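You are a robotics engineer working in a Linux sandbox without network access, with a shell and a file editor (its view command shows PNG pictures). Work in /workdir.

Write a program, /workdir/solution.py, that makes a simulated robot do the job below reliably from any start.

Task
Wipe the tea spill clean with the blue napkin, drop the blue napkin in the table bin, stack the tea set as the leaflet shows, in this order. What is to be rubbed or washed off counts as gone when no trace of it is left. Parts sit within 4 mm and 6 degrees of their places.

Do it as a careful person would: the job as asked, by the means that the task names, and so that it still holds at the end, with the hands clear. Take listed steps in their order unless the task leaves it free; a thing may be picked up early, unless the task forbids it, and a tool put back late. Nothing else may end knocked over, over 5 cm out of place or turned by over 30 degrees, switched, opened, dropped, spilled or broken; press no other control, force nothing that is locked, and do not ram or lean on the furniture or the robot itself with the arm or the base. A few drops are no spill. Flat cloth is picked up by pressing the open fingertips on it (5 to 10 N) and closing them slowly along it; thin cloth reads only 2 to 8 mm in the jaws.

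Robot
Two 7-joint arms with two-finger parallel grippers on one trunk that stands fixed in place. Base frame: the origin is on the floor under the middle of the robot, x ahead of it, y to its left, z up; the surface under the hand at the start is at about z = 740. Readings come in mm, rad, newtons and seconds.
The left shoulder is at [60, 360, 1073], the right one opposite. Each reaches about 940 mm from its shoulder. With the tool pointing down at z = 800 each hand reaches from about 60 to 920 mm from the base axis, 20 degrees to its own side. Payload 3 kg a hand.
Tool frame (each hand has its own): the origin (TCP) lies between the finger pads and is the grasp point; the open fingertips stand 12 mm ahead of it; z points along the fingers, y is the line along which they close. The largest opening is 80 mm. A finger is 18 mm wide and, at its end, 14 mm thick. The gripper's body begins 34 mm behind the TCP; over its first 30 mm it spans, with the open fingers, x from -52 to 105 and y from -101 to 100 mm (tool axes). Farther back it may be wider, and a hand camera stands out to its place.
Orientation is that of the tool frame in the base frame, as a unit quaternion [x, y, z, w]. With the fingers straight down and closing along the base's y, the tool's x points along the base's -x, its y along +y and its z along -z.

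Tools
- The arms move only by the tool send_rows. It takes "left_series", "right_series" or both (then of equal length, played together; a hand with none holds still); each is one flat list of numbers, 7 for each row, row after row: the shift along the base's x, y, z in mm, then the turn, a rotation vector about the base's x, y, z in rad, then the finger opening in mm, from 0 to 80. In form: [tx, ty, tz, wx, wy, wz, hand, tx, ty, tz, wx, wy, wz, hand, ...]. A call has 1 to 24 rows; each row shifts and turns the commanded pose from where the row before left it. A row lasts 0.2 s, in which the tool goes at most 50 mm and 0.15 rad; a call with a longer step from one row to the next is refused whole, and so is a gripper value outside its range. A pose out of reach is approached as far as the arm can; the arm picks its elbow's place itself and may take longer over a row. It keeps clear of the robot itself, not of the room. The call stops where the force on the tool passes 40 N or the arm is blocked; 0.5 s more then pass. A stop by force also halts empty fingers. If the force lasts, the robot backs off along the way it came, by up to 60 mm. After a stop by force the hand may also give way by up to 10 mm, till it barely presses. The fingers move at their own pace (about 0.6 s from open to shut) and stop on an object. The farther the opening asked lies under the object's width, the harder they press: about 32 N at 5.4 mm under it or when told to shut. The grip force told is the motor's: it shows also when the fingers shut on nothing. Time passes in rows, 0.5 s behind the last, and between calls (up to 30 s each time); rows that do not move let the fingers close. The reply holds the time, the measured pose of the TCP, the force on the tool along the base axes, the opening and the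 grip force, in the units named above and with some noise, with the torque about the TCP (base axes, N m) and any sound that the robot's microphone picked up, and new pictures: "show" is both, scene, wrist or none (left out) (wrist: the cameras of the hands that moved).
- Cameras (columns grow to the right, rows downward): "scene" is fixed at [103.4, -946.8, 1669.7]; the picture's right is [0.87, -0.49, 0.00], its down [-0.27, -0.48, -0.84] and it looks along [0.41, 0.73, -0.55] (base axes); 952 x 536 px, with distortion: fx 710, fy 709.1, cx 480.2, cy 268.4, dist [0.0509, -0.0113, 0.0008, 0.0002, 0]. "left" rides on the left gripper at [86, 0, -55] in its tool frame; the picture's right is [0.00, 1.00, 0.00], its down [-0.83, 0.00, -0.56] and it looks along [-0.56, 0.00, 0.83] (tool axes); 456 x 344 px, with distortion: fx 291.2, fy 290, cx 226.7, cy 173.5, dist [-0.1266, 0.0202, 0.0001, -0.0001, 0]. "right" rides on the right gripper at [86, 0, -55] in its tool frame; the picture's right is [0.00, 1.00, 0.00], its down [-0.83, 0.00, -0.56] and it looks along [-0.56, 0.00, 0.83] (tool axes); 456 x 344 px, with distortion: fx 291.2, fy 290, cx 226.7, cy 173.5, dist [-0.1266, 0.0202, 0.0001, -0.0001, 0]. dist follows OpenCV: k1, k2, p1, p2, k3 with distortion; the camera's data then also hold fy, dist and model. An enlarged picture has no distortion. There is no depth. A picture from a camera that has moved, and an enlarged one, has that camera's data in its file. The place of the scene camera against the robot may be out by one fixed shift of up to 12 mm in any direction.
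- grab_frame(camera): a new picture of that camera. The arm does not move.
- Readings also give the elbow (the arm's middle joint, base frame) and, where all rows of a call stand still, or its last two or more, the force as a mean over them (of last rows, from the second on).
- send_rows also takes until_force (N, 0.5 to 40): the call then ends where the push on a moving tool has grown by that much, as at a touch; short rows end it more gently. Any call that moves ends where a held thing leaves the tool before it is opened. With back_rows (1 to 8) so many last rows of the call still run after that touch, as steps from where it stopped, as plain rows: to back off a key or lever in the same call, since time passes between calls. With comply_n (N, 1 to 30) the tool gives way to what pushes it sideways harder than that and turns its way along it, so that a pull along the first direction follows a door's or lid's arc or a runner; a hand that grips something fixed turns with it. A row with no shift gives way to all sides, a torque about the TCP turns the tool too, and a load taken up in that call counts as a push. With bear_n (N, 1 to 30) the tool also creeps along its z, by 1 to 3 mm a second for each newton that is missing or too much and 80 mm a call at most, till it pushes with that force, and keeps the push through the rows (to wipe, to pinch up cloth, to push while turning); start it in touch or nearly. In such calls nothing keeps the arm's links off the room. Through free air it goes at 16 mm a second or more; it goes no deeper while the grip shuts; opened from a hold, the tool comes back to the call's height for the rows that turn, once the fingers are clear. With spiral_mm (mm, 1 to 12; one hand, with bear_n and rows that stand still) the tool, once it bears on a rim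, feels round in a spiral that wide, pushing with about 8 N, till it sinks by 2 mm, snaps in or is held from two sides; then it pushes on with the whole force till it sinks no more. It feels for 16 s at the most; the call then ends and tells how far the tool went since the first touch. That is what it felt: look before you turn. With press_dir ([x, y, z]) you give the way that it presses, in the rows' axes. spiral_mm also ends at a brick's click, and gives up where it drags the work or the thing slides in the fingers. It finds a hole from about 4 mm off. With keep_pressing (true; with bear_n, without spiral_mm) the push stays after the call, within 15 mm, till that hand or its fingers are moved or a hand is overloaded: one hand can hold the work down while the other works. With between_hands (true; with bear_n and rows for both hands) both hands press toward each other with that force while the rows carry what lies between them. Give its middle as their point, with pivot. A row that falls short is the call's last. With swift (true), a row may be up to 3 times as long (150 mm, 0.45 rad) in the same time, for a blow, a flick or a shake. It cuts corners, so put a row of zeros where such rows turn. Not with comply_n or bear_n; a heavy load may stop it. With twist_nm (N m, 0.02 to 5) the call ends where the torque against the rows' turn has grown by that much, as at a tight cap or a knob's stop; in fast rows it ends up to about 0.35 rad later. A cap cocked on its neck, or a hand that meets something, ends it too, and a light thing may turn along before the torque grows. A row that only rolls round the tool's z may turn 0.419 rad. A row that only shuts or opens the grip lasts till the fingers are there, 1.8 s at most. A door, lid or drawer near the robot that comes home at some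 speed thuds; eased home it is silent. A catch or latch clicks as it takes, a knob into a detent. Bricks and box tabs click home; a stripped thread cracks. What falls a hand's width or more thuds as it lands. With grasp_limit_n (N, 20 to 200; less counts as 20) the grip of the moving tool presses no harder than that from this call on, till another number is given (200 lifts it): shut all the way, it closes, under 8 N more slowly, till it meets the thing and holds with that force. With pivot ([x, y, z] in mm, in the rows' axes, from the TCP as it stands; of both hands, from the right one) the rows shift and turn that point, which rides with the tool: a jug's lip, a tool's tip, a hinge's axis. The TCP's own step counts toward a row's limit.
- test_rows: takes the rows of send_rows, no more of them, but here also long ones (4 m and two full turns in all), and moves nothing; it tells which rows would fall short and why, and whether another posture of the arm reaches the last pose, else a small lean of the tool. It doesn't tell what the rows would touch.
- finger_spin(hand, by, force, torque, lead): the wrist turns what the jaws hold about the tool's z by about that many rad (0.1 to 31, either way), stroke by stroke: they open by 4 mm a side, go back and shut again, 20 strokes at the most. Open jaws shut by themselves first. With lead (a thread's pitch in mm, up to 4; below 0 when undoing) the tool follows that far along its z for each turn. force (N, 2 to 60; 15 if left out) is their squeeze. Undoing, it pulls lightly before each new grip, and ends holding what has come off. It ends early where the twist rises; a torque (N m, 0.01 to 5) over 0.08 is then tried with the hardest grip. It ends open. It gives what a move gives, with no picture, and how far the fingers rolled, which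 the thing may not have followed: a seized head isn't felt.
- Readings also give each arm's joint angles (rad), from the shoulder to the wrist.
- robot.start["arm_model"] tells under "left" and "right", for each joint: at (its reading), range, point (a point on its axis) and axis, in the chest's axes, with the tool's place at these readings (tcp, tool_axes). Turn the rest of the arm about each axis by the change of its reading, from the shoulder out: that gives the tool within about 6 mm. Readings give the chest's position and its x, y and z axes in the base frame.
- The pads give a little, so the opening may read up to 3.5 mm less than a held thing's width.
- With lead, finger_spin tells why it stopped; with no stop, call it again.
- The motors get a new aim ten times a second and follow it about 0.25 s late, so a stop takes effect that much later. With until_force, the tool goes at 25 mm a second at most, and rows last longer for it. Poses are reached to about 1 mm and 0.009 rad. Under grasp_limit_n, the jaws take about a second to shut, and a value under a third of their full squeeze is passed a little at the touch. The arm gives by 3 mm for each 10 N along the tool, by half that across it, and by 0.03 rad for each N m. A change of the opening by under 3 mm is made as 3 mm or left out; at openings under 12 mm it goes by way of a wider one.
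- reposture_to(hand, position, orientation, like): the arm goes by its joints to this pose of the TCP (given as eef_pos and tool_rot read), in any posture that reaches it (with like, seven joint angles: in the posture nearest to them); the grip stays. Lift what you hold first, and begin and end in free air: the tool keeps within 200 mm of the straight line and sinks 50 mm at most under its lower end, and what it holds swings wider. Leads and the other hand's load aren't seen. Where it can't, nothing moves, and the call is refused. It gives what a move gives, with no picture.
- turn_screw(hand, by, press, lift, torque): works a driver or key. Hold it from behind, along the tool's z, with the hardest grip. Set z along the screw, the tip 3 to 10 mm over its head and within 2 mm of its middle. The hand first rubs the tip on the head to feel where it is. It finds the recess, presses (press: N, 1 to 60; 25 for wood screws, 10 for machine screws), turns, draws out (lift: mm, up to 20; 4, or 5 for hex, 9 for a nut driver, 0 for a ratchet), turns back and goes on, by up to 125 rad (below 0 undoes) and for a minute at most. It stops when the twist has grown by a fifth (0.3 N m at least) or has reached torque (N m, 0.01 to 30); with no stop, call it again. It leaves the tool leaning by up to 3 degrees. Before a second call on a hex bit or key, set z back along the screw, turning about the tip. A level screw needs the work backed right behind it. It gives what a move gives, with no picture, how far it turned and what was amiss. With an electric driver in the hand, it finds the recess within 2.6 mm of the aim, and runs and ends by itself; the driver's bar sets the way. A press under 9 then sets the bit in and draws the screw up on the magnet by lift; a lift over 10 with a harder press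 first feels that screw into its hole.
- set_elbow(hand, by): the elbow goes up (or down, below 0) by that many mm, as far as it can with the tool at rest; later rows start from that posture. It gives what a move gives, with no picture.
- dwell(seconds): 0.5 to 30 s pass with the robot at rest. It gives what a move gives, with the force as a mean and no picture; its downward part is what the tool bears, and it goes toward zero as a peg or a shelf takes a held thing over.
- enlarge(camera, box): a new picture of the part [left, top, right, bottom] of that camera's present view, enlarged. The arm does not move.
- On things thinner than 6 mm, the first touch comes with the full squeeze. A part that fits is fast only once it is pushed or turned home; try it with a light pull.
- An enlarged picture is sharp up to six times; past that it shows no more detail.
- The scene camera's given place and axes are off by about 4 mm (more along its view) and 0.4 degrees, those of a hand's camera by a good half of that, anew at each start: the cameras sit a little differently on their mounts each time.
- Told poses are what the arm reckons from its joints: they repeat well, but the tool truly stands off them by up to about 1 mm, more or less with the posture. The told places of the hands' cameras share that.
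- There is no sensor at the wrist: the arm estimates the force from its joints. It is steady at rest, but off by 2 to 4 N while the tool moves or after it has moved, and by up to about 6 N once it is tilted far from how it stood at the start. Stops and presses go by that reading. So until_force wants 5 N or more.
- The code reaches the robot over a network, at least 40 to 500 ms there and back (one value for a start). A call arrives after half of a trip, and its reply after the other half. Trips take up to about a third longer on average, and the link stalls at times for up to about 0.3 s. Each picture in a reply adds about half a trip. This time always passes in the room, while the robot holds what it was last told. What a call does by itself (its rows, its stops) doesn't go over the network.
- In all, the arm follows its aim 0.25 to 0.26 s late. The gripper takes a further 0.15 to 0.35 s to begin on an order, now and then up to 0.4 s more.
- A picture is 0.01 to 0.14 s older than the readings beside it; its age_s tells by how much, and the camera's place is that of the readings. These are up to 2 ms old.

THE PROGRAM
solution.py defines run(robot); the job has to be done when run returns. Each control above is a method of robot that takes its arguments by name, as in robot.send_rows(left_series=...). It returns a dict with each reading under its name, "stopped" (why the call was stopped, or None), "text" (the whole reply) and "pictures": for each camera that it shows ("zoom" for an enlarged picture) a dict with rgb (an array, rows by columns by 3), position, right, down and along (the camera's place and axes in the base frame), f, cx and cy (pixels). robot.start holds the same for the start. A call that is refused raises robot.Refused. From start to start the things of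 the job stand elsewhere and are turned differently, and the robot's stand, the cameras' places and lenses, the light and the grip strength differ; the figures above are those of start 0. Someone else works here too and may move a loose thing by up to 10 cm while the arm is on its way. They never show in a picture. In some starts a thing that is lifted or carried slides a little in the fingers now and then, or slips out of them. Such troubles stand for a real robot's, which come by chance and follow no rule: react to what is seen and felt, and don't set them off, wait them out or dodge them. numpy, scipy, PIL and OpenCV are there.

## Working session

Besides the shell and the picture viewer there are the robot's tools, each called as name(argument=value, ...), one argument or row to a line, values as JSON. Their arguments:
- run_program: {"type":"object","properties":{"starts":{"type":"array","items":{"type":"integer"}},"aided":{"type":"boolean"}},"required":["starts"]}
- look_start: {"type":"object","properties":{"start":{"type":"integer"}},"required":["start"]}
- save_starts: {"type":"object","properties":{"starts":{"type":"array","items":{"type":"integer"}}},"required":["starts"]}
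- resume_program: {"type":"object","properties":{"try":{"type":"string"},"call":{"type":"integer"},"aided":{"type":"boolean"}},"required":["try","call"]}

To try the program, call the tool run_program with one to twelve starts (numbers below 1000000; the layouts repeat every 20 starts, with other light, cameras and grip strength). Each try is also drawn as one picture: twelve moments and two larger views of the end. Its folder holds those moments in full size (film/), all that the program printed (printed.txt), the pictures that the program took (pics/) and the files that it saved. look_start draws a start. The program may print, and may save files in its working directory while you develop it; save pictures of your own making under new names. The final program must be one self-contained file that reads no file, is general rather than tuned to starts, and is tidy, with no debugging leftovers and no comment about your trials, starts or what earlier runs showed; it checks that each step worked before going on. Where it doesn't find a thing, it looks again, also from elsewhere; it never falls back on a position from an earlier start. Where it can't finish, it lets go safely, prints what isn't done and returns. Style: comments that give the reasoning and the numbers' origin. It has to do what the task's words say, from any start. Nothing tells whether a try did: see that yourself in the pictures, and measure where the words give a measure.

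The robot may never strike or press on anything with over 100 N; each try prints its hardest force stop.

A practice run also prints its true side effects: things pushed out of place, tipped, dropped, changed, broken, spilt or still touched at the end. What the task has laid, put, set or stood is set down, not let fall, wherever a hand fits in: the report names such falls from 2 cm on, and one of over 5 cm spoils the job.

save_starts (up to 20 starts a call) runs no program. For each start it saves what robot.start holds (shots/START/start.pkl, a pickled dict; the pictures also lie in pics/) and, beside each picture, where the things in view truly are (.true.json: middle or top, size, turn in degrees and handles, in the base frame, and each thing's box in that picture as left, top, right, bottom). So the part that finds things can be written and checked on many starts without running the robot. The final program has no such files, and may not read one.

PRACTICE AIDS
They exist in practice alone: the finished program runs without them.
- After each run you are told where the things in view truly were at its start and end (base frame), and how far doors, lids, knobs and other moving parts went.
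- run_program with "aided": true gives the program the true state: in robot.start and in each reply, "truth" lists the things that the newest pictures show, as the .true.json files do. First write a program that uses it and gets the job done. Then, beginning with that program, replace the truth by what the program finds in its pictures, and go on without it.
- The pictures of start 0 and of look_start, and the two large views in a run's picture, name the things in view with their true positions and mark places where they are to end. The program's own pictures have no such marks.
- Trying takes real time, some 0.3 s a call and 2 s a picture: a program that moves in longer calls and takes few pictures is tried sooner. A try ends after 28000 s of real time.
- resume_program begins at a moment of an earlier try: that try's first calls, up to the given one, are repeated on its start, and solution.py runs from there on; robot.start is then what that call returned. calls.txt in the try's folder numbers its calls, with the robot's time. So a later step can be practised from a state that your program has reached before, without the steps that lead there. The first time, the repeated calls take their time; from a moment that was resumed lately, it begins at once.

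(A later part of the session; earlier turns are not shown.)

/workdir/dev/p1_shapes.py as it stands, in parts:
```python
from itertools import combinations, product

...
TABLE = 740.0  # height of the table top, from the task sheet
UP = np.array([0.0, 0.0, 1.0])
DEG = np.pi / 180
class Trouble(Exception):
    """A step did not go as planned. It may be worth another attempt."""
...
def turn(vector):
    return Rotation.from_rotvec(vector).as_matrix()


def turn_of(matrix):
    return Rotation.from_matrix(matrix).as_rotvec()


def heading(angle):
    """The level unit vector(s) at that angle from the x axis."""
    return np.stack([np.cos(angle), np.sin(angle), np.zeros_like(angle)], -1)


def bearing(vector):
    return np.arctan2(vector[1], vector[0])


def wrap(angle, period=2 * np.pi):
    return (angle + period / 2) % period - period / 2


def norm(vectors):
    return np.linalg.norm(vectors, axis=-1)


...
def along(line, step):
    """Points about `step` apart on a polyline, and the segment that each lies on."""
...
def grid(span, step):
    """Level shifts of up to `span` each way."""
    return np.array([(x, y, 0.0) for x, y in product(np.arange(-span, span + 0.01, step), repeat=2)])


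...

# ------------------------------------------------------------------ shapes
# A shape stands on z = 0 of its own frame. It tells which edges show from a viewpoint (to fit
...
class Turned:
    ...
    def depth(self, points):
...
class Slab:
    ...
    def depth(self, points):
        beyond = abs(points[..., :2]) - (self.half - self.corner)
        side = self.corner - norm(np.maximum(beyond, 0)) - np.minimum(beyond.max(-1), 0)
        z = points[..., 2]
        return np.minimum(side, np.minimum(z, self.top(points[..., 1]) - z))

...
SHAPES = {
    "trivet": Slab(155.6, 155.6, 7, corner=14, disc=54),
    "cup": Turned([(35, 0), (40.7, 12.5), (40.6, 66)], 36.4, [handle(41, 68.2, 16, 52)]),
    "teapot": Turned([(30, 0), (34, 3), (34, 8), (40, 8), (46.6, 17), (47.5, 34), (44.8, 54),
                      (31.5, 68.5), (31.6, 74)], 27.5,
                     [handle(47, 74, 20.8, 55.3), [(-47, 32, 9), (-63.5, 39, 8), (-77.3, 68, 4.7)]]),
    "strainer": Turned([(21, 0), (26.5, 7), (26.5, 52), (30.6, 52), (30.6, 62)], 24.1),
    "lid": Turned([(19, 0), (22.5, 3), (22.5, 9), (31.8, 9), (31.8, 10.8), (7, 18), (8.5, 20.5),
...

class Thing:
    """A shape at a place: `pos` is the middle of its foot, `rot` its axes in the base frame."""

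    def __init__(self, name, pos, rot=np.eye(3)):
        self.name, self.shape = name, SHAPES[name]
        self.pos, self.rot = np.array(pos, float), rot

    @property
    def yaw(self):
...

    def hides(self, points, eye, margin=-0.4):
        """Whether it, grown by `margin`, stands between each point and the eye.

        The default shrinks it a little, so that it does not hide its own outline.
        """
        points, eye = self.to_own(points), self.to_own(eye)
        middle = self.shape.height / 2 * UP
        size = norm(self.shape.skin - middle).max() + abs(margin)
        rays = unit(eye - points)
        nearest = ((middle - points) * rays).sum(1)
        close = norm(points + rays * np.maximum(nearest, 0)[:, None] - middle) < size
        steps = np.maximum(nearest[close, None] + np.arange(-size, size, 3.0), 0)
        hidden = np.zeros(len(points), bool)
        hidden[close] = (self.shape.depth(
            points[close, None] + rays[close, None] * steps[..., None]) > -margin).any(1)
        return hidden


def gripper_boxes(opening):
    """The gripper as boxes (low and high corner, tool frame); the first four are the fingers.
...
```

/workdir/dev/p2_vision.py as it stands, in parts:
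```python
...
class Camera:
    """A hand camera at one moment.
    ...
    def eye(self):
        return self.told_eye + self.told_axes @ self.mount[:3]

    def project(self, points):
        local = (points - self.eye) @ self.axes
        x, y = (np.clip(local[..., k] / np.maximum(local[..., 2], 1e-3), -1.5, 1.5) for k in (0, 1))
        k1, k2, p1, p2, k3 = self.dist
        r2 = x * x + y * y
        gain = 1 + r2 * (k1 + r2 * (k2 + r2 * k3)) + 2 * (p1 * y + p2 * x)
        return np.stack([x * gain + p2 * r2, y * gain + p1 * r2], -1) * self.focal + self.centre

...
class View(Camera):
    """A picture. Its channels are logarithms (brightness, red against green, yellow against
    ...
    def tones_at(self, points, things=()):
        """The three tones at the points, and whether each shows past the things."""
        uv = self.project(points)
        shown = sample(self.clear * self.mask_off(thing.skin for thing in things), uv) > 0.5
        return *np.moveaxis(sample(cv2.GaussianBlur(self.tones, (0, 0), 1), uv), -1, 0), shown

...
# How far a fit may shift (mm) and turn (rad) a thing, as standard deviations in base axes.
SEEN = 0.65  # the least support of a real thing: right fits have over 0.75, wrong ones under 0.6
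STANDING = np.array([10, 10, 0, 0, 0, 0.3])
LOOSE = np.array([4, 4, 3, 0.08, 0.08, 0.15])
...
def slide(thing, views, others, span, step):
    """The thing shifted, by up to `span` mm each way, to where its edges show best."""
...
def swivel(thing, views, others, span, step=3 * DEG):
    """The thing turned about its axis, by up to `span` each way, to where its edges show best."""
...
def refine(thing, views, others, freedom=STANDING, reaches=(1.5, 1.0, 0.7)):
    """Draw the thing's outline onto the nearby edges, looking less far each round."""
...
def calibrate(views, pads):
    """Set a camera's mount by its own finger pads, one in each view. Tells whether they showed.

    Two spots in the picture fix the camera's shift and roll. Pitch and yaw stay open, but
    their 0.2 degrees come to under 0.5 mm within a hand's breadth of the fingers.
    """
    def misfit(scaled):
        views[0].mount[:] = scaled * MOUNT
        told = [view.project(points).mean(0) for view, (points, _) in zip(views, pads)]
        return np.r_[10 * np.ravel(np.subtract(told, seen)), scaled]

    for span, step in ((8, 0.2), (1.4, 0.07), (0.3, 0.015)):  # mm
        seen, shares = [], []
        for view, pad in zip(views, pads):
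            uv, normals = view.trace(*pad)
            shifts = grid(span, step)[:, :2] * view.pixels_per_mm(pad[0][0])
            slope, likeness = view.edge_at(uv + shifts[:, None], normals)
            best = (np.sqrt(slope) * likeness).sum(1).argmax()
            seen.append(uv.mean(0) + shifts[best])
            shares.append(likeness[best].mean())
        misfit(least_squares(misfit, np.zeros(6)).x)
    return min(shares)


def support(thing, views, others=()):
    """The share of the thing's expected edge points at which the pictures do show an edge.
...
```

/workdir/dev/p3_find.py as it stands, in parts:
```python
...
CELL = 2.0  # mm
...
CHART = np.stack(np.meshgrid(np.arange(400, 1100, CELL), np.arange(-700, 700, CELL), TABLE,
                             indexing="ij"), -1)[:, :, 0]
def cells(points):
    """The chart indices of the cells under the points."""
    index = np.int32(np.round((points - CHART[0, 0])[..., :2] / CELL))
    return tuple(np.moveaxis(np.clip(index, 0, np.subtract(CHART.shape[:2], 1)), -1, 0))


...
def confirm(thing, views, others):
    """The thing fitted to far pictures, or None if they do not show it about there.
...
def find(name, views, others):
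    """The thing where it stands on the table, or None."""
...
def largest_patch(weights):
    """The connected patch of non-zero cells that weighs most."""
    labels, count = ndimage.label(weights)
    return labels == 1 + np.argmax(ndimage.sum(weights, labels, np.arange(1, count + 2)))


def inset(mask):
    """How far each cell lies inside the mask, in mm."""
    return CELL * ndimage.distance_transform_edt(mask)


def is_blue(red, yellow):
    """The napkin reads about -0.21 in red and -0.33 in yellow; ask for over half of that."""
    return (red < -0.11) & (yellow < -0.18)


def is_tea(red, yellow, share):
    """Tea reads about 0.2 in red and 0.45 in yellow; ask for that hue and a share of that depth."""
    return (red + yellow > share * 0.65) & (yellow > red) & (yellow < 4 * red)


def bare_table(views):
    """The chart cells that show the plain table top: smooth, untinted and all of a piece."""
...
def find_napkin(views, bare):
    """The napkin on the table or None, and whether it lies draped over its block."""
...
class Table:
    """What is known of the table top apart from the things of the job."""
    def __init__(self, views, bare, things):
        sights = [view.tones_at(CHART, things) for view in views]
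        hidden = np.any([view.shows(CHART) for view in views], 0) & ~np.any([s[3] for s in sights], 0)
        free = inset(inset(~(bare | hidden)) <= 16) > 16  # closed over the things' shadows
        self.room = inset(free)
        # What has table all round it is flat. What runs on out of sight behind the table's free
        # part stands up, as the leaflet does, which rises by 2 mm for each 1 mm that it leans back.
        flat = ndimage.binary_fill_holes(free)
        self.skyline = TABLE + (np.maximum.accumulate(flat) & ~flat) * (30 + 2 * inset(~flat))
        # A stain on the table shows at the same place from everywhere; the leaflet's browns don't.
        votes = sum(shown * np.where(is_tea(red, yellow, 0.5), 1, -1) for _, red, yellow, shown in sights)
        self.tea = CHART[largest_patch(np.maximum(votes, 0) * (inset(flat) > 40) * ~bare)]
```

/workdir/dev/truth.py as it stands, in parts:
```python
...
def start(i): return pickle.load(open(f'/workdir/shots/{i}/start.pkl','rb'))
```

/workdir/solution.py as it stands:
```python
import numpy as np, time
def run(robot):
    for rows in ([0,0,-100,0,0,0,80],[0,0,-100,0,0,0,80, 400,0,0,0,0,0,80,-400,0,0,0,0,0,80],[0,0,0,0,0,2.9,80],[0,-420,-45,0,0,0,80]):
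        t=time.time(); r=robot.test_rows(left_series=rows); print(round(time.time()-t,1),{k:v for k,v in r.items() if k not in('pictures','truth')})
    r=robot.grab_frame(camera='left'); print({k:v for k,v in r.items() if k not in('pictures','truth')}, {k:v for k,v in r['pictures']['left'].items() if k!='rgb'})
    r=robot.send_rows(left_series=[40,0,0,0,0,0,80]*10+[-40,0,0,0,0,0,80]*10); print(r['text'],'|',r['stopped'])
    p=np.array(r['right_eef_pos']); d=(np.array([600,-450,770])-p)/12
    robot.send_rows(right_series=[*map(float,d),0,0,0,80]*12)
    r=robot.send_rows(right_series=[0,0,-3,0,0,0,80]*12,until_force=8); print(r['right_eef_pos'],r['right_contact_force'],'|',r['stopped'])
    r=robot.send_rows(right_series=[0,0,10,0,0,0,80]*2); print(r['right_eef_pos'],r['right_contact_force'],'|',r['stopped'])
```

```bash
cd /workdir && python3 - <<'E'
s=open('dev/p1_shapes.py').read()
a=s.index('class Thing:'); b=s.index('    def hides(')
s=s[:a]+'''class Thing(Pose):
    """A shape at a place; `pos` is the middle of its foot."""

    def __init__(self, name, pos, rot=np.eye(3)):
        super().__init__(pos, rot)
        self.name, self.shape = name, SHAPES[name]

    @property
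    def skin(self):
        return self.to_base(self.shape.skin)

'''+s[b:]
s=s.replace('''# ------------------------------------------------------------------ shapes''','''class Pose:
    """A place and three axes (the columns of `rot`) in the base frame."""

    def __init__(self, pos, rot):
        self.pos, self.rot = np.array(pos, float), rot

    @property
    def yaw(self):
        return bearing(self.rot[:, 1]) - np.pi / 2  # by the y axis, which a tool keeps level

    @property
    def tilt(self):
        return np.arccos(min(1.0, abs(self.rot[2, 2])))

    def to_base(self, points):
        return points @ self.rot.T + self.pos

    def to_own(self, points):
        return (points - self.pos) @ self.rot

    def at(self, pos, rot):
        twin = copy(self)
        twin.pos, twin.rot = np.array(pos, float), rot
        return twin

    def moved(self, shift=(0, 0, 0), spin=(0, 0, 0)):
        return self.at(self.pos + shift, turn(spin) @ self.rot)

    def at_height(self, z):
        return self.at((*self.pos[:2], z), self.rot)

    def carried(self, start, end):
        """Where this comes to if it rides with something that goes from `start` to `end`."""
        return self.at(end.to_base(start.to_own(self.pos)), end.rot @ start.rot.T @ self.rot)


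def tool(pos, yaw, lean=0.0):
    """A tool pose with the fingers down, leaning toward `yaw` and closing square to it.

    The camera looks that way too, from behind the fingers.
    """
    return Pose(pos, turn(yaw * UP) @ turn((0, np.pi - lean, 0)))


# ------------------------------------------------------------------ shapes''')
s=s.replace("from itertools import combinations, product","from collections import namedtuple\nfrom copy import copy\nfrom itertools import product")
open('dev/p1_shapes.py','w').write(s)
s=open('dev/p2_vision.py').read()
s=s.replace("SEEN = 0.65  # the least support of a real thing: right fits have over 0.75, wrong ones under 0.6","SEEN = 0.58  # the least support of a real thing; stray edges alone give up to about 0.5")
open('dev/p2_vision.py','w').write(s)
E
cat > dev/p4_arm.py <<'E'
# -------------------------------------------------------------------- arms

CRUISE = TABLE + 220  # an empty hand at this height clears the finished stack (175 mm) by 30 mm
OPEN = 80.0
TOUCH = 8.0  # N: twice the error of the force reading while the arm moves


class Arm:
    """One arm with its gripper and camera."""

    def __init__(self, robot, name):
        self.robot, self.name = robot, name
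        self.side = 1 if name == "left" else -1
        self.reading = robot.start
        self.shoulder = np.add(robot.start["chest position"], (60, 360 * self.side, 0))
        self.mount = np.zeros(6)
        self.calibrated = False
        self.opening = OPEN  # as last asked for
        self.load = None  # what it holds: the thing, and the tool's pose when it was there

    @property
    def pose(self):
        return Pose(self.reading[self.name + "_eef_pos"],
                    Rotation.from_quat(self.reading[self.name + "_tool_rot"]).as_matrix())

    @property
    def width(self):
        return self.reading[self.name + "_gripper_width"]

    @property
    def held(self):
        thing, pose = self.load
        return thing.carried(pose, self.pose)

    def azimuth(self, point):
        return bearing(point - self.shoulder)

    def roll(self, pose):
        """About how far the last joint is from the middle of its range of 164 degrees each way."""
        return wrap(pose.yaw - self.azimuth(pose.pos) + self.side * 45 * DEG)

    def spare_reach(self, pose):
        """The wrist lies 207 mm behind the TCP, 88 mm aside and 719 mm at most from the shoulder."""
        shoulder = pose.to_own(self.shoulder)
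        return 719 - np.hypot(norm(shoulder[:2]) - 88, shoulder[2] + 207)

    def strain(self, pose):
        """A cost that grows toward the arm's limits and is infinite close to them."""
        reach, roll = self.spare_reach(pose), abs(self.roll(pose)) / DEG
        if reach < 12 or roll > 140:
            return np.inf
        return max(0, 40 - reach) / 15 + (roll / 110) ** 4

    def rows(self, start, goal, shares):
        """Rows through the given shares of the way, turning the way that the last joint allows."""
        def tilt(pose):
            return turn_of(pose.rot @ tool(pose.pos, pose.yaw).rot.T)

        spin = self.roll(goal) - self.roll(start) + self.azimuth(goal.pos) - self.azimuth(start.pos)
        rows, last = [], start
        for share in shares:
            # An empty hand keeps its lean while it turns. With a load the lean turns along,
            # which keeps the load upright.
            swing = spin * UP * (self.load is not None)
            lean = turn(share * swing) @ ((1 - share) * tilt(start) + share * turn(-swing) @ tilt(goal))
            pose = tool(start.pos + share * (goal.pos - start.pos), start.yaw + share * spin).moved(spin=lean)
            rows.append([*(pose.pos - last.pos), *turn_of(pose.rot @ last.rot.T), self.opening])
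            last = pose
        return rows

    def series(self, rows):
        return {self.name + "_series": [float(value) for row in rows for value in row]}

    def can_follow(self, poses):
        """Ask the robot whether the arm gets through these poses from where it is."""
        rows = [row for start, goal in zip([self.pose, *poses], poses)
                for row in self.rows(start, goal, (1 / 3, 2 / 3, 1))]
        return "fall short" not in self.robot.test_rows(**self.series(rows))["text"]

    def send(self, rows, **options):
        """Play rows. Tells whether a touch that was asked for ended them; other stops are trouble."""
        for first in range(0, len(rows), 24):
            self.reading = self.robot.send_rows(**self.series(rows[first:first + 24]), **options)
            if stop := self.reading["stopped"]:
                if "as was asked" in stop:
                    return True
                raise Trouble(stop)
        return False

    def move(self, goal, step=45.0):
        """Go straight to a pose, easing in and out, by at most `step` mm a row."""
        whole = np.array(self.rows(self.pose, goal, np.arange(1, 9) / 8))
        length = 8 * max(norm(whole[:, :3]).max(), 330 * norm(whole[:, 3:6]).max())  # 50 mm : 0.15 rad
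        count = int(np.ceil(length / (step if self.load is None else min(step, 30)))) + 2
        speeds = np.minimum(np.minimum(np.arange(count), np.arange(count)[::-1]) + 0.5, 2)
        self.send(self.rows(self.pose, goal, np.cumsum(speeds) / speeds.sum()))
        if norm(goal.pos - self.pose.pos) > 12 or norm(turn_of(goal.rot @ self.pose.rot.T)) > 0.1:
            raise Trouble(f"the {self.name} arm fell short of {goal.pos.round()}")

    def settle(self, goal):
        """Go to a pose and make up for what the arm misses it by."""
        self.move(goal)
        self.send(self.rows(self.pose, goal, [1]))

    def travel(self, goal, height=CRUISE):
        """Go to a pose by way of a height that clears what lies between."""
        if self.pose.pos[2] < height - 3:
            self.move(self.pose.at_height(height))
        if goal.pos[2] < height - 3:
            self.move(goal.at_height(height))
        self.settle(goal)

    def park(self):
        """Wait beside the table's front edge, where the other arm never has to go."""
        goal = tool(self.shoulder + (350, 160 * self.side, 0), 0)
        if norm(self.pose.pos - goal.pos) > 20:
            self.travel(goal)

    def lower(self, z, step):
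        """Go down to that height by `step` mm a row. Tells whether a touch came first."""
        drop = self.pose.pos[2] - z
        count = int(np.ceil(drop / step))
        return count > 0 and self.send([[0, 0, -drop / count, 0, 0, 0, self.opening]] * count,
                                       until_force=TOUCH)

    def fingers(self, opening):
        self.opening = opening
        self.send([[0] * 6 + [opening]] * 2)

    def look(self, at=None, masked=True):
        """A picture; with points to look at, enlarged to those."""
        data = self.robot.grab_frame(camera=self.name)["pictures"][self.name]
        if at is not None:
            camera = Camera(data, self.mount)
            uv = np.clip(camera.project(at), 25, camera.size - 25)
            box = [int(edge) for edge in (*uv.min(0) - 25, *uv.max(0) + 25)]
            data = self.robot.enlarge(camera=self.name, box=box)["pictures"]["zoom"]
        fingers = [self.pose.to_base(np.array(list(product(*box.T))))
                   for box in gripper_boxes(self.width)[:4]]
        return View(data, self.mount, fingers if masked else ())

    def calibrate(self):
        pose = self.pose
        pads = [(pose.to_base(points), tangents @ pose.rot.T) for points, tangents in map(pad_edges, (-1, 1))]
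        self.calibrated = calibrate([self.look(points, masked=False) for points, _ in pads], pads) > 0.6
        if not self.calibrated:
            self.mount[:] = 0


E
cat > dev/p5_job.py <<'E'
# ------------------------------------------------------------------ the job

# How each thing is held: the TCP's distance from its axis and height over its foot, the openings
# to come in and to hold with, and the width that the fingers then read.
Grip = namedtuple("Grip", "aside height enter hold width")
GRIPS = {
    "cup": Grip(38.5, 59, 26, 0, 5.5),  # wider than the jaws, so by its wall
    # Outside, the teapot offers only slopes that slip; fingers spread in its mouth hold it level.
    "teapot": Grip(0, 70.5, 6, 45, 31),
    "strainer": Grip(0, 65.5, OPEN, 0, 61),  # by its flange, with the tips above the teapot's rim
    "lid": Grip(0, 31.5, 44, 0, 16),  # by its knob
    "block": Grip(0, 19, OPEN, 0, 46),
}
# The leaflet: each part, what it sits on, and how high its foot is over the foot of that.
STACK = {"cup": ("trivet", 7), "teapot": ("cup", 58), "strainer": ("teapot", 22), "lid": ("strainer", 53)}
LEANS = np.array([0, 7, -7, 14, -14, 21, -21]) * DEG  # leaning outward adds 3.5 mm of reach a degree
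YAWS = np.arange(0, 360, 15) * DEG
CLOSE = np.array([10, 10, 1.5, 0, 0, 0.3])  # from close by, a picture tells the height as well

# A way to move a thing: the arm, its tool poses at both ends, and where the thing then stands.
Plan = namedtuple("Plan", "cost arm pick place goal")


def gap_to_gripper(points, pose, opening):
    """How near the gripper at that pose comes to any of the points."""
    local = pose.to_own(points[norm((points - pose.pos)[:, :2]) < 220])[:, None]
    low, high = gripper_boxes(opening).transpose(1, 0, 2)
    return norm(local - np.clip(local, low, high)).min(initial=100)


def hover(pose):
    """From here the camera sees what the pose is aimed at; the fingers clear any tea thing."""
    return pose.at_height(max(pose.pos[2] + 45, TABLE + 105))


class Job:
    """What is known of the table, and the steps of the task."""

    def __init__(self, robot):
        self.arms = [Arm(robot, "left"), Arm(robot, "right")]
        self.things = {}
        self.table = None
        self.draped = False  # whether the napkin lies on its block
        self.block_home = None  # where the block belongs, while it is set aside
        self.tea = np.zeros((0, 3))  # all the places where tea has been seen

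    def others(self, *names):
        return [thing for thing in self.things.values() if thing.name not in names]

    def use(self, arm):
        """One arm works at a time."""
        for other in self.arms:
            if other is not arm:
                other.park()
        return arm

    def nearest_arm(self, point):
        free = [arm for arm in self.arms if arm.load is None]
        return min(free, key=lambda arm: norm(point - arm.shoulder))

    # ---- looking

    def survey(self):
        """Find everything. What does not show at first is looked for from further places."""
        views = []
        for stations in ([(570, 100, 0), (570, 320, 0)], [(680, 40, -40), (700, 300, 0), (600, 480, 15)]):
            for arm, (x, y, yaw) in product(self.arms, stations):
                self.use(arm).travel(tool((x, y * arm.side, TABLE + 340), yaw * arm.side * DEG, -5 * DEG))
                if not arm.calibrated:
                    arm.calibrate()
                views.append(arm.look())
            missing = self.take_stock(views)
            missing += [arm.name + " finger pads" for arm in self.arms if not arm.calibrated]
            if not missing:
                return
        raise Trouble("can't see the " + ", ".join(missing))

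    def take_stock(self, views):
        """Update the things from far pictures. Gives the names of those that do not show."""
        missing = []
        for name in ["bin", "trivet", *STACK]:
            others, known = self.others(name), self.things.get(name)
            thing = known and confirm(known, views, others) or find(name, views, others)
            if thing is None:
                missing.append(name)
            elif known is None or norm(thing.pos - known.pos) > 5:  # else a close look knew better
                self.things[name] = thing
        bare = bare_table(views)
        napkin, self.draped = find_napkin(views, bare)
        self.things.pop("napkin", None)
        if napkin:
            self.things["napkin"] = napkin
        if self.draped:
            self.things["block"] = Thing("block", napkin.pos, napkin.rot)
        self.table = Table(views, bare, self.others())
        return missing

    def look_down(self, point, height, zoom=None):
        """A picture of a point by a free hand, from that high over it and a little this side."""
        arm = self.use(self.nearest_arm(point))
        yaw = arm.azimuth(point)
        poses = [tool(point + height * UP - back * heading(yaw), yaw) for back in range(0, 400, 20)]
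        arm.travel(next(pose for pose in poses if arm.spare_reach(pose) > 20))
        return arm.look(zoom)

    def inspect(self, view, name, span=8, freedom=CLOSE):
        """Correct a thing's pose by a close picture. If it isn't about there, that is trouble."""
        thing, others = self.things[name], self.others(name)
        thing = swivel(slide(thing, [view], others, span, 0.7), [view], others, 12 * DEG, 1.5 * DEG)
        thing = refine(thing, [view], others, freedom)
        if support(thing, [view], others) < SEEN:
            raise Trouble(f"the {name} is not where it was")
        self.things[name] = thing
        if name == "napkin":
            self.things["block"] = Thing("block", thing.pos, thing.rot)
        return thing

    # ---- planning

    def cost(self, arm, pose, opening, obstacles):
        """How awkward a tool pose is; infinite if out of reach or within 8 mm of an obstacle."""
        cost = arm.strain(pose)
        if cost == np.inf or arm.spare_reach(pose.at_height(CRUISE + 20)) < 5:
            return np.inf
        corners = pose.to_base(np.array([c for box in gripper_boxes(opening) for c in product(*box.T)]))
        gap = min(gap_to_gripper(obstacles, pose, opening), self.table.headroom(corners))
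        return cost + max(0, 30 - gap) / 8 if gap > 8 else np.inf

    def obstacles(self, *ignored):
        return np.vstack([thing.skin for thing in self.others(*ignored)])

    def holds(self, arm, thing):
        """For each way of holding the thing, the cost and tool pose for each turn round it."""
        grip = GRIPS[thing.name]
        obstacles = self.obstacles(thing.name, "napkin" if thing.name == "block" else None)
        if thing.name == "cup":
            obstacles = np.vstack([obstacles, thing.to_base(thing.shape.centres)])
        holds = {}
        for lean, aside in product(LEANS, {grip.aside, -grip.aside}):
            poses = [tool(thing.pos + aside * heading(yaw + np.pi / 2)
                          + (grip.height + 9 * abs(np.sin(lean))) * UP, yaw, lean)  # for the tips' corners
                     for yaw in thing.yaw + (YAWS[::12] if thing.name == "block" else YAWS)]
            holds[lean, aside] = [(self.cost(arm, pose, max(grip.enter, grip.width), obstacles)
                                   + (lean / (12 * DEG)) ** 2, pose) for pose in poses]
        return holds

    def plans(self, thing, goal):
        """The ways to bring a thing to a goal in one grip, the best first."""
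        found = []
        for arm in self.arms:
            for picks, places in zip(self.holds(arm, thing).values(), self.holds(arm, goal).values()):
                # A thing with no handle may end turned any way.
                for (a, pick), (b, place) in (zip if thing.shape.period else product)(picks, places):
                    if a + b < np.inf:
                        spin = abs(arm.roll(place) - arm.roll(pick))
                        found.append(Plan(a + b + 0.2 * spin, arm, pick, place, thing.carried(pick, place)))
        return sorted(found, key=lambda plan: plan.cost)

    def choose(self, plans):
        """The first of the best few plans that the robot itself says it can follow."""
        for plan in plans[:12]:
            pick, place = plan.pick.at_height(CRUISE), plan.place.at_height(CRUISE)
            if self.use(plan.arm).can_follow([pick, plan.pick, pick, place, plan.place, hover(plan.place)]):
                return plan
        return None

    def free_spots(self, thing, near, keep_off=()):
        """Poses on the table with a finger's room all round the thing, those near a point first."""
        size = SHAPES["napkin" if thing.name == "block" else thing.name]
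        radius = norm(size.skin[:, :2]).max()
        spots = CHART[::12, ::12][self.table.room[::12, ::12] > radius + 20]
        gaps = cKDTree(self.obstacles(thing.name)[:, :2]).query(spots[:, :2])[0]
        spots = spots[gaps > radius + 20]
        for point in keep_off:  # beyond the sweep of a hand that wipes there
            spots = spots[norm(spots - point) > radius + (150 if size.height > 40 else 80)]
        return [thing.at(spot, turn(thing.yaw * UP)) for spot in spots[np.argsort(norm(spots - near))]]

    # ---- moving things

    def take(self, arm, name, planned):
        """Look once more, grip the thing as planned, and check that the fingers have it."""
        grip, before = GRIPS[name], self.things[name]
        arm.travel(hover(planned))
        self.inspect(arm.look(), "napkin" if name == "block" and self.draped else name)
        pose = planned.carried(before, self.things[name])
        arm.fingers(grip.enter)
        arm.settle(pose.moved(28 * UP))
        if arm.lower(pose.pos[2], 4) and arm.pose.pos[2] > pose.pos[2] + 3:
            raise Trouble(f"the fingers met something on their way to the {name}")
        arm.fingers(grip.hold)
        arm.load = self.things[name], arm.pose
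        self.check_hold(arm)

    def check_hold(self, arm):
        name = arm.held.name
        if abs(arm.width - GRIPS[name].width) > 4.5:
            raise Trouble(f"the fingers read {arm.width} mm, so they don't hold the {name}")

    def see_load(self, arm, view):
        """Find how the load sits in the fingers now: it may have slid or tipped."""
        self.check_hold(arm)
        pose, held = arm.pose, arm.held
        starts = [held.carried(pose, pose.moved(-sunk * UP, tip * DEG * pose.rot[:, 1]))
                  for sunk, tip in product((0, 4), (0, -8, 8))]
        fits = [refine(slide(start, [view], (), 5, 0.7), [view], (), LOOSE, (2.5, 1.5, 1, 0.7)) for start in starts]
        best = max(fits, key=lambda fit: support(fit, [view]))
        if support(best, [view]) < SEEN:
            raise Trouble(f"the {held.name} sits badly in the fingers")
        arm.load = best, pose

    def carry(self, arm, goal):
        """Bring the load to 15 mm over whatever is at the goal, no higher on the way than need be."""
        held = arm.held
        obstacles = self.obstacles(held.name, "napkin" if held.name == "block" else None)

        def top(points, radius):
            near = cKDTree(points[:, :2]).query(obstacles[:, :2])[0] < radius
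            return obstacles[near, 2].max(initial=TABLE)

        over = goal.at_height(top(goal.pos[None], 70) + 15)
        height = top(np.linspace(held.pos, goal.pos, 30), 150) + 20 + arm.pose.pos[2] - held.pos[2]
        arm.travel(arm.pose.carried(held, over), height)
        return over

    def set_down(self, arm, z):
        """Lower the load till its foot stands at that height, and let go."""
        seat = arm.pose.pos[2] - arm.held.pos[2] + z
        # The stop comes 0.25 s late, so the last bit goes slowly. 1.5 mm too deep is a 5 N push.
        if (arm.lower(seat + 8, 3) or arm.lower(seat - 1.5, 1.5)) and arm.pose.pos[2] > seat + 4:
            raise Trouble(f"the {arm.held.name} touched {arm.pose.pos[2] - seat:.0f} mm too high")
        self.things[arm.held.name] = arm.held.at((*arm.held.pos[:2], z), turn(arm.held.yaw * UP))
        self.let_go(arm)

    def let_go(self, arm):
        grip, arm.load = GRIPS.get(arm.held.name), None
        arm.fingers(grip.enter if grip else OPEN)
        arm.move(hover(arm.pose), 15)
        arm.fingers(OPEN)

    def shift(self, name, goals):
        """Move a thing on the table, to the first of the goals that an arm can bring it to."""
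        thing = self.things[name]
        plan = next(filter(None, (self.choose(self.plans(thing, goal)) for goal in goals)), None)
        if plan is None:
            raise Trouble(f"no way to move the {name}")
        self.take(plan.arm, name, plan.pick)
        over = self.carry(plan.arm, plan.goal)
        if name != "block":
            self.see_load(plan.arm, plan.arm.look())
            plan.arm.move(plan.arm.pose.carried(plan.arm.held, over))
        self.set_down(plan.arm, TABLE)
        return plan.arm

    # ---- step 1: the spill

    def tea_near(self, point):
        """The places round a point where a close picture shows tea, however faint."""
        patch = point + grid(70, 0.5).reshape(281, 281, 3)
        view = self.look_down(point, 220, patch[::40, ::40].reshape(-1, 3))
        return traces(view, patch, self.others())

    def wipe_area(self):
        """Two opposite corners of what the fingertips sweep: all the tea seen, and 12 mm more."""
        return self.tea.min(0) + (-12, -12, 14), self.tea.max(0) + (12, 12, 14)

    def wipe_plan(self, arm):
        """The tool's yaw for wiping that has the fewest things in its way, and their names."""
        low, high = self.wipe_area()
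        places = [low + (high - low) * (a, b, 0) for a, b in product((0, 0.5, 1), repeat=2)]
        options = []
        for yaw in YAWS:
            poses = [tool(place, yaw) for place in places]
            names = {thing.name for thing in self.others("bin", "trivet")
                     if norm((thing.skin - np.clip(thing.skin, low, high))[:, :2]).min() < 25
                     or min(gap_to_gripper(thing.skin, pose, 3) for pose in poses) < 12}
            obstacles = self.obstacles(*names, "trivet")
            cost = max(self.cost(arm, pose, 3, obstacles) for pose in poses)
            names = {"block" if name == "napkin" and self.draped else name for name in names} - {"napkin"}
            options.append((cost + 10 * len(names), yaw, sorted(names, key=list(GRIPS).index)))
        cost, yaw, names = min(options)
        if cost == np.inf:
            raise Trouble("the hand does not fit over the spill")
        return yaw, names

    def set_aside(self, name, spill):
        thing = self.things[name]
        if name == "block" and self.block_home is None:
            self.block_home = thing
        self.shift(name, self.free_spots(thing, thing.pos, [spill]))

    def uncover(self, arm):
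        """Find the whole spill and clear what stands on it or near it. Gives the yaw to wipe with."""
        suspects = ["cup", "block", "teapot", "lid", "strainer"]  # by how much table they hide
        for _ in range(8):
            hint = self.tea if len(self.tea) else self.table.tea
            if len(hint):
                self.tea = np.vstack([self.tea, self.tea_near(hint.mean(0))])
            if len(self.tea):
                yaw, names = self.wipe_plan(arm)
                if not names:
                    return yaw
                self.set_aside(names[0], self.tea.mean(0))
            elif suspects:
                name = suspects.pop(0)
                self.set_aside(name, self.things[name].pos)
            self.survey()
        raise Trouble("can't lay the spill bare")

    def take_napkin(self, arm):
        """Pinch the napkin up by its middle; on its block, along that, where both tips are backed."""
        if "napkin" not in self.things:
            raise Trouble("can't see the napkin")
        napkin, obstacles = self.things["napkin"], self.obstacles("napkin", "block")
        poses = [tool(napkin.pos + (36 if self.draped else 14) * UP, napkin.yaw + yaw)
                 for yaw in (YAWS[::12] if self.draped else YAWS)]
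        pose = min(poses, key=lambda pose: self.cost(arm, pose, 60, obstacles))
        if self.cost(arm, pose, 60, obstacles) == np.inf:
            raise Trouble("the hand does not fit over the napkin")
        self.use(arm).travel(hover(pose))
        if self.draped:
            pose = pose.carried(napkin, self.inspect(arm.look(), "napkin"))
        arm.fingers(60)
        arm.settle(pose.at_height(TABLE + 50))
        if not arm.lower(TABLE + 6, 2.5):
            raise Trouble("the fingers felt no napkin")
        arm.opening = 0
        arm.send([[0] * 6 + [opening] for opening in (60, 60, 50, 40, 30, 20, 10, 0, 0)], bear_n=7)
        arm.load = self.things.pop("napkin"), arm.pose
        self.draped = False
        arm.move(hover(arm.pose), 15)
        self.check_napkin(arm)

    def check_napkin(self, arm):
        if arm.width < 0.8:
            raise Trouble("the napkin is not in the fingers")

    def rub(self, arm, yaw):
        """Rub the whole area in lanes that overlap, first one way and then across."""
        low, high = self.wipe_area()
        path = []
        for lanes in (1, 0):
            shares = np.linspace(0, 1, int((high - low)[lanes] / 12) + 2)  # a fingertip is 18 mm wide
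            ends = [(share, (k + end) % 2) for k, share in enumerate(shares) for end in (0, 1)]
            path += [low + (high - low) * ((b, a, 0) if lanes else (a, b, 0)) for a, b in ends]
        steps = np.diff(along(np.array(path), 14)[0], axis=0)
        self.use(arm).travel(tool(path[0], yaw).at_height(TABLE + 30))
        if not arm.lower(TABLE + 6, 2.5) or arm.pose.pos[2] > TABLE + 24:
            raise Trouble("the napkin did not come down on the table")
        arm.send([[*step, 0, 0, 0, 0] for step in [np.zeros(3)] * 2 + list(steps)], bear_n=8)
        arm.move(hover(arm.pose), 15)
        self.check_napkin(arm)

    def wipe(self):
        arm = self.nearest_arm(self.things["bin"].pos)
        yaw = self.uncover(arm)
        self.take_napkin(arm)
        for _ in range(4):
            self.rub(arm, yaw)
            left = self.tea_near(self.tea.mean(0))
            if not len(left):
                return
            self.tea = np.vstack([self.tea, left])
        raise Trouble("traces of tea are left")

    # ---- step 2: the bin

    def discard(self):
        arm = next((arm for arm in self.arms if arm.load), None)
        if arm is None and not self.napkin_in_bin():
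            arm = self.nearest_arm(self.things["bin"].pos)
            self.take_napkin(arm)
        if arm:
            self.drop(arm)
            if not self.napkin_in_bin():
                raise Trouble("the napkin is not in the bin")

    def drop(self, arm):
        """Let go over the bin's middle or a little short of it, as low as the hand fits."""
        target, obstacles = self.things["bin"], self.obstacles()
        outward = heading(arm.azimuth(target.pos))
        options = []
        for yaw, lean, short, height in product(YAWS, range(0, 36, 7), (0, 10, 20), (105, 120, 135)):
            pose = tool(target.pos - short * outward + height * UP, yaw, lean * DEG)
            options.append((self.cost(arm, pose, OPEN, obstacles) + lean / 20 + short / 10 + height / 30, pose))
        cost, pose = min(options, key=lambda option: option[0])
        if cost == np.inf:
            raise Trouble("the bin is out of reach")
        self.use(arm).travel(pose.at_height(CRUISE))
        self.check_napkin(arm)
        arm.move(pose, 15)
        self.let_go(arm)

    def napkin_in_bin(self):
        view = self.look_down(self.things["bin"].pos, 300)
        target = self.inspect(view, "bin")
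        mouth = target.to_base(grid(target.shape.radius, CELL) + target.shape.height * UP)
        _, red, yellow, _ = view.tones_at(mouth[target.shape.depth(target.to_own(mouth) - 5 * UP) > 0])
        return is_blue(red, yellow).sum() * CELL ** 2 > 500

    def put_block_back(self):
        if self.block_home is not None:
            arm = self.shift("block", [self.block_home])
            self.inspect(arm.look(), "block")
            self.block_home = None

    # ---- step 3: the tea set

    def seat(self, name):
        """Where a part belongs: centred, with the handles toward the middle of the trivet's right side."""
        base, trivet = self.things[STACK[name][0]], self.things["trivet"]
        yaw = wrap(trivet.yaw, np.pi / 2) - np.pi / 2
        return Thing(name, base.pos + STACK[name][1] * UP, turn(yaw * UP))

    def is_seated(self, name):
        """Within 3 mm and 4 degrees, which leaves the rest of the task's margin to the cameras."""
        thing, seat = self.things[name], self.seat(name)
        turned = abs(wrap(thing.yaw - seat.yaw)) if thing.shape.period else 0
        return norm(thing.pos - seat.pos) < 3 and max(turned, thing.tilt) < 4 * DEG

    def hand_over(self, name):
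        """Set a part down between the arms, at a place from which one grip brings it to its seat."""
        thing, seat = self.things[name], self.seat(name)
        spots = self.free_spots(thing, (600, 0, TABLE))[:20]
        self.shift(name, (goal for spot, spin in product(spots, (0, 1.5, -1.5))
                          if self.plans(goal := spot.moved(spin=spin * UP), seat)))

    def stack_part(self, name):
        base = STACK[name][0]
        plan = self.choose(self.plans(self.things[name], self.seat(name)))
        if plan is None:
            self.hand_over(name)
            return
        # The seat is measured with the hand as it will be when it sets the part down, so that
        # the arm's own error, which depends on its posture, drops out.
        arm = plan.arm
        arm.travel(hover(plan.place))
        self.inspect(arm.look(), base)
        seat = self.seat(name)
        goal = seat if seat.shape.period else seat.at(seat.pos, plan.goal.rot)
        self.take(arm, name, plan.pick)
        over = self.carry(arm, goal)
        self.see_load(arm, arm.look())
        arm.settle(arm.pose.carried(arm.held, over))
        self.set_down(arm, goal.pos[2])
        view = arm.look()
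        self.inspect(view, name, 5)

    def stack(self):
        for _ in range(12):
            todo = [name for name in STACK if not self.is_seated(name)]
            if not todo:
                return
            self.stack_part(todo[0])
        raise Trouble("a part does not sit in its place")

    # ---- when something goes wrong

    def make_safe(self):
        """Put down whatever is held, where it came from, and draw the hands up."""
        for arm in self.arms:
            if arm.load:
                thing, pose = arm.load
                arm.travel(hover(pose))
                arm.lower(pose.pos[2] - 1, 3)
                self.let_go(arm)
            if arm.pose.pos[2] < CRUISE:
                arm.move(arm.pose.at_height(CRUISE), 20)
            arm.fingers(OPEN)


def run(robot):
    job = Job(robot)
    steps = [("wipe the spill", job.wipe), ("drop the napkin in the bin", job.discard),
             ("put the napkin's block back", job.put_block_back), ("stack the tea set", job.stack)]
    for _ in range(ATTEMPTS):
        try:
            job.make_safe()
            job.survey()
            while steps:
                steps[0][1]()
                steps.pop(0)
            break
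        except (Trouble, robot.Refused) as trouble:
            print(f"Trying to {steps[0][0]}: {trouble}")
    try:
        job.make_safe()
        for arm in job.arms:
            arm.park()
    except (Trouble, robot.Refused) as trouble:
        print(f"Drawing the hands back: {trouble}")
    print("Not done: " + "; ".join(name for name, _ in steps) if steps else "Done.")
E
python3 - <<'E'
s=open('/workdir/dev/p3_find.py').read()
s+='''def traces(view, patch, things):
    """The points of a fine square of table points at which a close picture shows tea."""
    _, red, yellow, shown = view.tones_at(patch, things)
    if not shown.any():
        raise Trouble("can't see the place of the spill")
    tea = shown & is_tea(red - np.median(red[shown]), yellow - np.median(yellow[shown]), 0.25)
    return patch[ndimage.binary_opening(tea)]


'''
s=s.replace('''        self.tea = CHART[largest_patch(np.maximum(votes, 0) * (inset(flat) > 40) * ~bare)]
''','''        self.tea = CHART[largest_patch(np.maximum(votes, 0) * (inset(flat) > 40) * ~bare)]

    def headroom(self, points):
        """About how near the points come to what stands up; its slope halves the height over it."""
        under = self.skyline[cells(points)]
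        return ((points[:, 2] - under)[under > TABLE] / 2).min(initial=100)
''')
open('/workdir/dev/p3_find.py','w').write(s)
s=open('/workdir/dev/p5_job.py').read()
s=s.replace('''# A way to move a thing''','''ATTEMPTS = 8  # each trouble costs one: the hands draw back and everything is looked for afresh

# A way to move a thing''')
open('/workdir/dev/p5_job.py','w').write(s)
E
cat > dev/spy.py <<'E'


# ======== development only: logging ========
import builtins, pickle, time, traceback, functools
_L=open('log.txt','w',buffering=1); _T={}; _now=[0]; _n=[0]; _depth=[0]; _calls=[0]
np.set_printoptions(precision=1,suppress=True,linewidth=200)
_NAMES={'trivet':'square trivet','cup':'tea cup','teapot':'teapot','strainer':'tea strainer','lid':'teapot lid','bin':'table bin','napkin':'blue napkin','block':'napkin rest'}
def log(*a): builtins.print(f'{_calls[0]:3d} {_now[0]:6.1f}',' '*_depth[0],*a,file=_L)
def print(*a): builtins.print(*a); log('PRINT',*a)
def _truth(name):
    t=_T.get(_NAMES[name])
    if not t: return ''
    c=np.array(t.get('centre',t.get('top')),float)+{'cup':-17,'teapot':2}.get(name,0)*heading(t.get('yaw',0)*DEG)
    return f" true {c[:2]} z{t.get('foot_top_z',c[2])} yaw {t.get('yaw')} tilt {t.get('tilt')}"
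def _s(x):
    if isinstance(x,Thing): return f'{x.name}{x.pos} y{wrap(x.yaw)/DEG:.1f} t{x.tilt/DEG:.1f}'
    if isinstance(x,Pose): return f'{x.pos} y{wrap(x.yaw)/DEG:.0f} l{np.arcsin(np.clip(x.rot[:,2]@heading(x.yaw),-1,1))/DEG:.0f}'
    if isinstance(x,Plan): return f'cost {x.cost:.1f} {x.arm.name} {_s(x.pick)} -> {_s(x.place)}'
    if isinstance(x,Arm): return x.name
    if isinstance(x,View): return f'#{x.n}'
    if isinstance(x,np.ndarray) and x.ndim==2: return f'{len(x)}pts '+(f'{x.min(0)}..{x.max(0)}' if len(x) else '')
    if isinstance(x,list) and len(x)>5: return f'[{len(x)}]'
    if isinstance(x,(list,tuple)): return '('+', '.join(map(_s,x))+')'
    if isinstance(x,float): return f'{x:.2f}'
    return str(x)[:60]
def _wrap(cls,name,after=None):
    f=getattr(cls,name,None)
    if f is None: return
    @functools.wraps(f)
    def g(self,*a,**k):
        log(name,*map(_s,a)); _depth[0]+=1; t=time.process_time()
        try:
            r=f(self,*a,**k)
            if r is not None or after: log('=',_s(r) if r is not None else '',after(self,r,*a) if after else '',f'cpu {time.process_time()-t:.1f}')
            return r
        finally: _depth[0]-=1
    setattr(cls,name,g)
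_AFTER={'take_stock':lambda j,r,*a:f'draped {j.draped} tea {_s(j.table.tea)}'+''.join('\n              '+_s(t)+_truth(t.name) for t in j.things.values()),
 'inspect':lambda j,r,v,n,*a:f'sup {support(r,[v],j.others(n)):.2f}'+_truth(n),
 'see_load':lambda j,r,arm,v:f'{_s(arm.held)} intool {arm.pose.to_own(arm.held.pos)} sup {support(arm.held,[v]):.2f} w {arm.width}'+_truth(arm.held.name),
 'take':lambda j,r,arm,*a:f'w {arm.width} intool {arm.pose.to_own(arm.held.pos)}','take_napkin':lambda j,r,arm,*a:f'w {arm.width}','rub':lambda j,r,arm,*a:f'w {arm.width}'}
for _m in [m for m in vars(Job) if not m.startswith('_') and m not in('others','use','nearest_arm','cost','obstacles','holds','plans','seat','is_seated','wipe_area','check_hold','check_napkin')]: _wrap(Job,_m,_AFTER.get(_m))
_wrap(Arm,'lower',lambda a,r,*x:f'{a.pose.pos} F{a.reading[a.name+"_contact_force"]}')
_wrap(Arm,'calibrate',lambda a,r,*x:f'{a.calibrated} {a.mount[:3]}')
_look=Arm.look
def _look2(self,*a,**k):
    v=_look(self,*a,**k); v.n=_n[0]; _n[0]+=1
    p=dict(self.robot.pic); p.update(cam=self.name,truth=dict(_T),mount=self.mount.copy(),state={k:x for k,x in self.reading.items() if k not in('pictures','truth','text','arm_model')},
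        things=[(t.name,t.pos,t.rot) for t in _job[0].things.values()],held=self.load and (self.held.name,self.held.pos,self.held.rot))
    p['png']=cv2.imencode('.png',p.pop('rgb'))[1]
    pickle.dump(p,open('shot%03d.pkl'%v.n,'wb')); return v
Arm.look=_look2
_job=[]; _init=Job.__init__
def _init2(self,robot): _job.append(self); _init(self,robot)
Job.__init__=_init2
class _Spy:
    def __init__(s,r): s.r=r; s.start=r.start; s.Refused=r.Refused; s.see(r.start)
    def see(s,x):
        for t in x.get('truth') or []:
            o=_T.get(t['name']); _T[t['name']]=t
            if o and 'centre' in o and 'centre' in t and norm(np.subtract(o['centre'],t['centre']))>3 and not any(a.load and _NAMES[a.held.name]==t['name'] for a in _job[0].arms): log('   truth moved',t['name'],o['centre'],'->',t['centre'],t.get('yaw'),t.get('tilt'))
    def __getattr__(s,n):
        def f(**k):
            x=getattr(s.r,n)(**k); _calls[0]+=1; _now[0]=x.get('time',_now[0]); s.see(x)
            for p in (x.get('pictures') or {}).values(): s.pic=p
            odd=[l[:230] for l in x['text'].split('\n') if not l.startswith(('left_','right_','chest','time','left joints','right joints','taken')) and 'as was asked' not in l]
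            if odd and n not in('enlarge',): log('  !',n,*odd)
            return x
        return f
_run=run
ATTEMPTS=int(open('/workdir/dev/attempts').read())
def run(robot):
    try: _run(_Spy(robot))
    except Exception: log(traceback.format_exc()); raise
    log('cpu',time.process_time())
E
cat > dev/build.sh <<'E'
#!/bin/sh
# build.sh [final]
cd /workdir; cat dev/p[0-9]_*.py > solution.py
[ "$1" = final ] || cat dev/spy.py >> solution.py
python3 -m py_compile solution.py; rm -rf __pycache__
E
chmod +x dev/build.sh; echo 1 > dev/attempts; dev/build.sh; python3 -m pyflakes solution.py 2>&1 | head; head -3 runs/010_start0/printed.txt | cut -c1-300
```

```text
python3.13: No module named pyflakes
0.1 {'stopped': None, 'text': 'every row is in reach', 'every row is in reach': ''}
0.4 {'stopped': None, 'text': 'left hand would fall short: row 2, 3 (row 2: the arm is stretched; short by 115.0 mm and 0.0 rad; another posture of the arm reaches the last pose)', 'left hand would fall short': 'row 2, 3 (row 2: the arm is stretched; short by 115.0 mm and 0.0 rad; another posture of
0.4 {'stopped': None, 'text': 'left hand would fall short: row 1 (row 1: joint 2, 7 at its end (1 is at the shoulder); short by 1.0 mm and 0.052 rad; another posture of the arm reaches the last pose)', 'left hand would fall short': 'row 1 (row 1: joint 2, 7 at its end (1 is at the shoulder); short b
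```

```bash
cd /workdir
wc -l solution.py dev/p*.py
```

```text
  1368 solution.py
   287 dev/p1_shapes.py
   212 dev/p2_vision.py
   152 dev/p3_find.py
   149 dev/p4_arm.py
   493 dev/p5_job.py
    25 dev/prof.py
  2686 total
```

run_program(
  starts=[1,10,14],
  aided=true,
)

```text
start 1: the program ran to its end; ended at 321 s after 190 calls; force stops 0; side effects: none; picture: runs/011_start1/film.png
truly, at the start (base frame, mm): blue napkin middle [645.0, 265.0, 759.0], its own corners [[590.0, 317.0, 750.0], [590.0, 212.0, 752.0], [700.0, 212.0, 751.0], [700.0, 318.0, 751.0]], 100% lying open; tea spill middle [630.0, 125.0, 740.0], turned 0.0 degrees; square trivet middle [780.0, 3.0, 743.0], turned -86.0 degrees; tea cup middle [600.0, 9.0, 773.0], turned -44.0 degrees; teapot middle [752.0, -239.0, 777.0], turned 119.0 degrees; tea strainer middle [594.0, -258.0, 771.0], turned 7.0 degrees; teapot lid middle [609.0, -140.0, 756.0], turned -31.0 degrees
truly, at the end (base frame, mm): blue napkin middle [894.0, 287.0, 766.0], its own corners [[858.0, 335.0, 748.0], [834.0, 252.0, 775.0], [937.0, 232.0, 771.0], [947.0, 327.0, 753.0]], 73% lying open; square trivet middle [780.0, 3.0, 743.0], turned -86.0 degrees; tea cup middle [782.0, -13.0, 780.0], turned -83.0 degrees; teapot middle [779.0, 6.0, 841.0], turned -79.0 degrees; tea strainer middle [594.0, -258.0, 771.0], turned 7.0 degrees; teapot lid middle [609.0, -140.0, 756.0], turned -31.0 degrees
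Trying to stack the tea set: the cup is not where it was
Not done: stack the tea set

start 10: the program ran to its end; ended at 364 s after 198 calls; force stops 0; side effects: none; picture: runs/011_start10/film.png
truly, at the start (base frame, mm): blue napkin middle [645.0, 365.0, 759.0], its own corners [[590.0, 417.0, 750.0], [590.0, 312.0, 752.0], [700.0, 312.0, 751.0], [700.0, 418.0, 751.0]], 100% lying open; tea spill middle [630.0, 225.0, 740.0], turned 0.0 degrees; square trivet middle [796.0, 151.0, 743.0], turned -94.0 degrees; tea cup middle [602.0, 34.0, 773.0], turned 104.0 degrees; teapot middle [744.0, -144.0, 777.0], turned -126.0 degrees; tea strainer middle [599.0, -112.0, 771.0], turned -22.0 degrees; teapot lid middle [601.0, -214.0, 756.0], turned 173.0 degrees
truly, at the end (base frame, mm): blue napkin middle [829.0, 380.0, 759.0], its own corners [[819.0, 437.0, 753.0], [766.0, 377.0, 750.0], [837.0, 318.0, 749.0], [893.0, 391.0, 752.0]], 62% lying open; square trivet middle [796.0, 151.0, 743.0], turned -94.0 degrees; tea cup middle [797.0, 139.0, 780.0], turned -92.0 degrees; teapot middle [796.0, 154.0, 847.0], turned -97.0 degrees; tea strainer middle [599.0, -112.0, 771.0], turned -22.0 degrees; teapot lid middle [601.0, -214.0, 756.0], turned 173.0 degrees
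Trying to stack the tea set: the teapot is not where it was
Not done: stack the tea set

start 14: the program ran to its end; ended at 139 s after 79 calls; force stops 0; side effects: none; picture: runs/011_start14/film.png
truly, at the start (base frame, mm): blue napkin middle [656.0, 274.0, 759.0], its own corners [[610.0, 334.0, 750.0], [594.0, 230.0, 752.0], [702.0, 213.0, 751.0], [719.0, 317.0, 751.0]], 100% lying open; tea spill middle [630.0, 225.0, 740.0], turned 0.0 degrees; square trivet middle [773.0, 135.0, 743.0], turned -87.0 degrees; tea cup middle [630.0, 130.0, 773.0], turned 89.0 degrees; teapot middle [704.0, -57.0, 777.0], turned 98.0 degrees; tea strainer middle [802.0, -202.0, 771.0], turned -10.0 degrees; teapot lid middle [598.0, -6.0, 756.0], turned -1.0 degrees
truly, at the end (base frame, mm): blue napkin middle [656.0, 274.0, 759.0], its own corners [[610.0, 334.0, 750.0], [594.0, 230.0, 752.0], [702.0, 213.0, 751.0], [719.0, 317.0, 751.0]], 100% lying open; tea spill middle [630.0, 225.0, 740.0], turned 0.0 degrees; square trivet middle [773.0, 135.0, 743.0], turned -87.0 degrees; tea cup middle [618.0, -155.0, 773.0], turned 89.0 degrees; teapot middle [704.0, -57.0, 777.0], turned 98.0 degrees; tea strainer middle [802.0, -202.0, 771.0], turned -10.0 degrees; teapot lid middle [598.0, -6.0, 756.0], turned -1.0 degrees
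Trying to wipe the spill: no way to move the block
Not done: wipe the spill; drop the napkin in the bin; put the napkin's block back; stack the tea set
```

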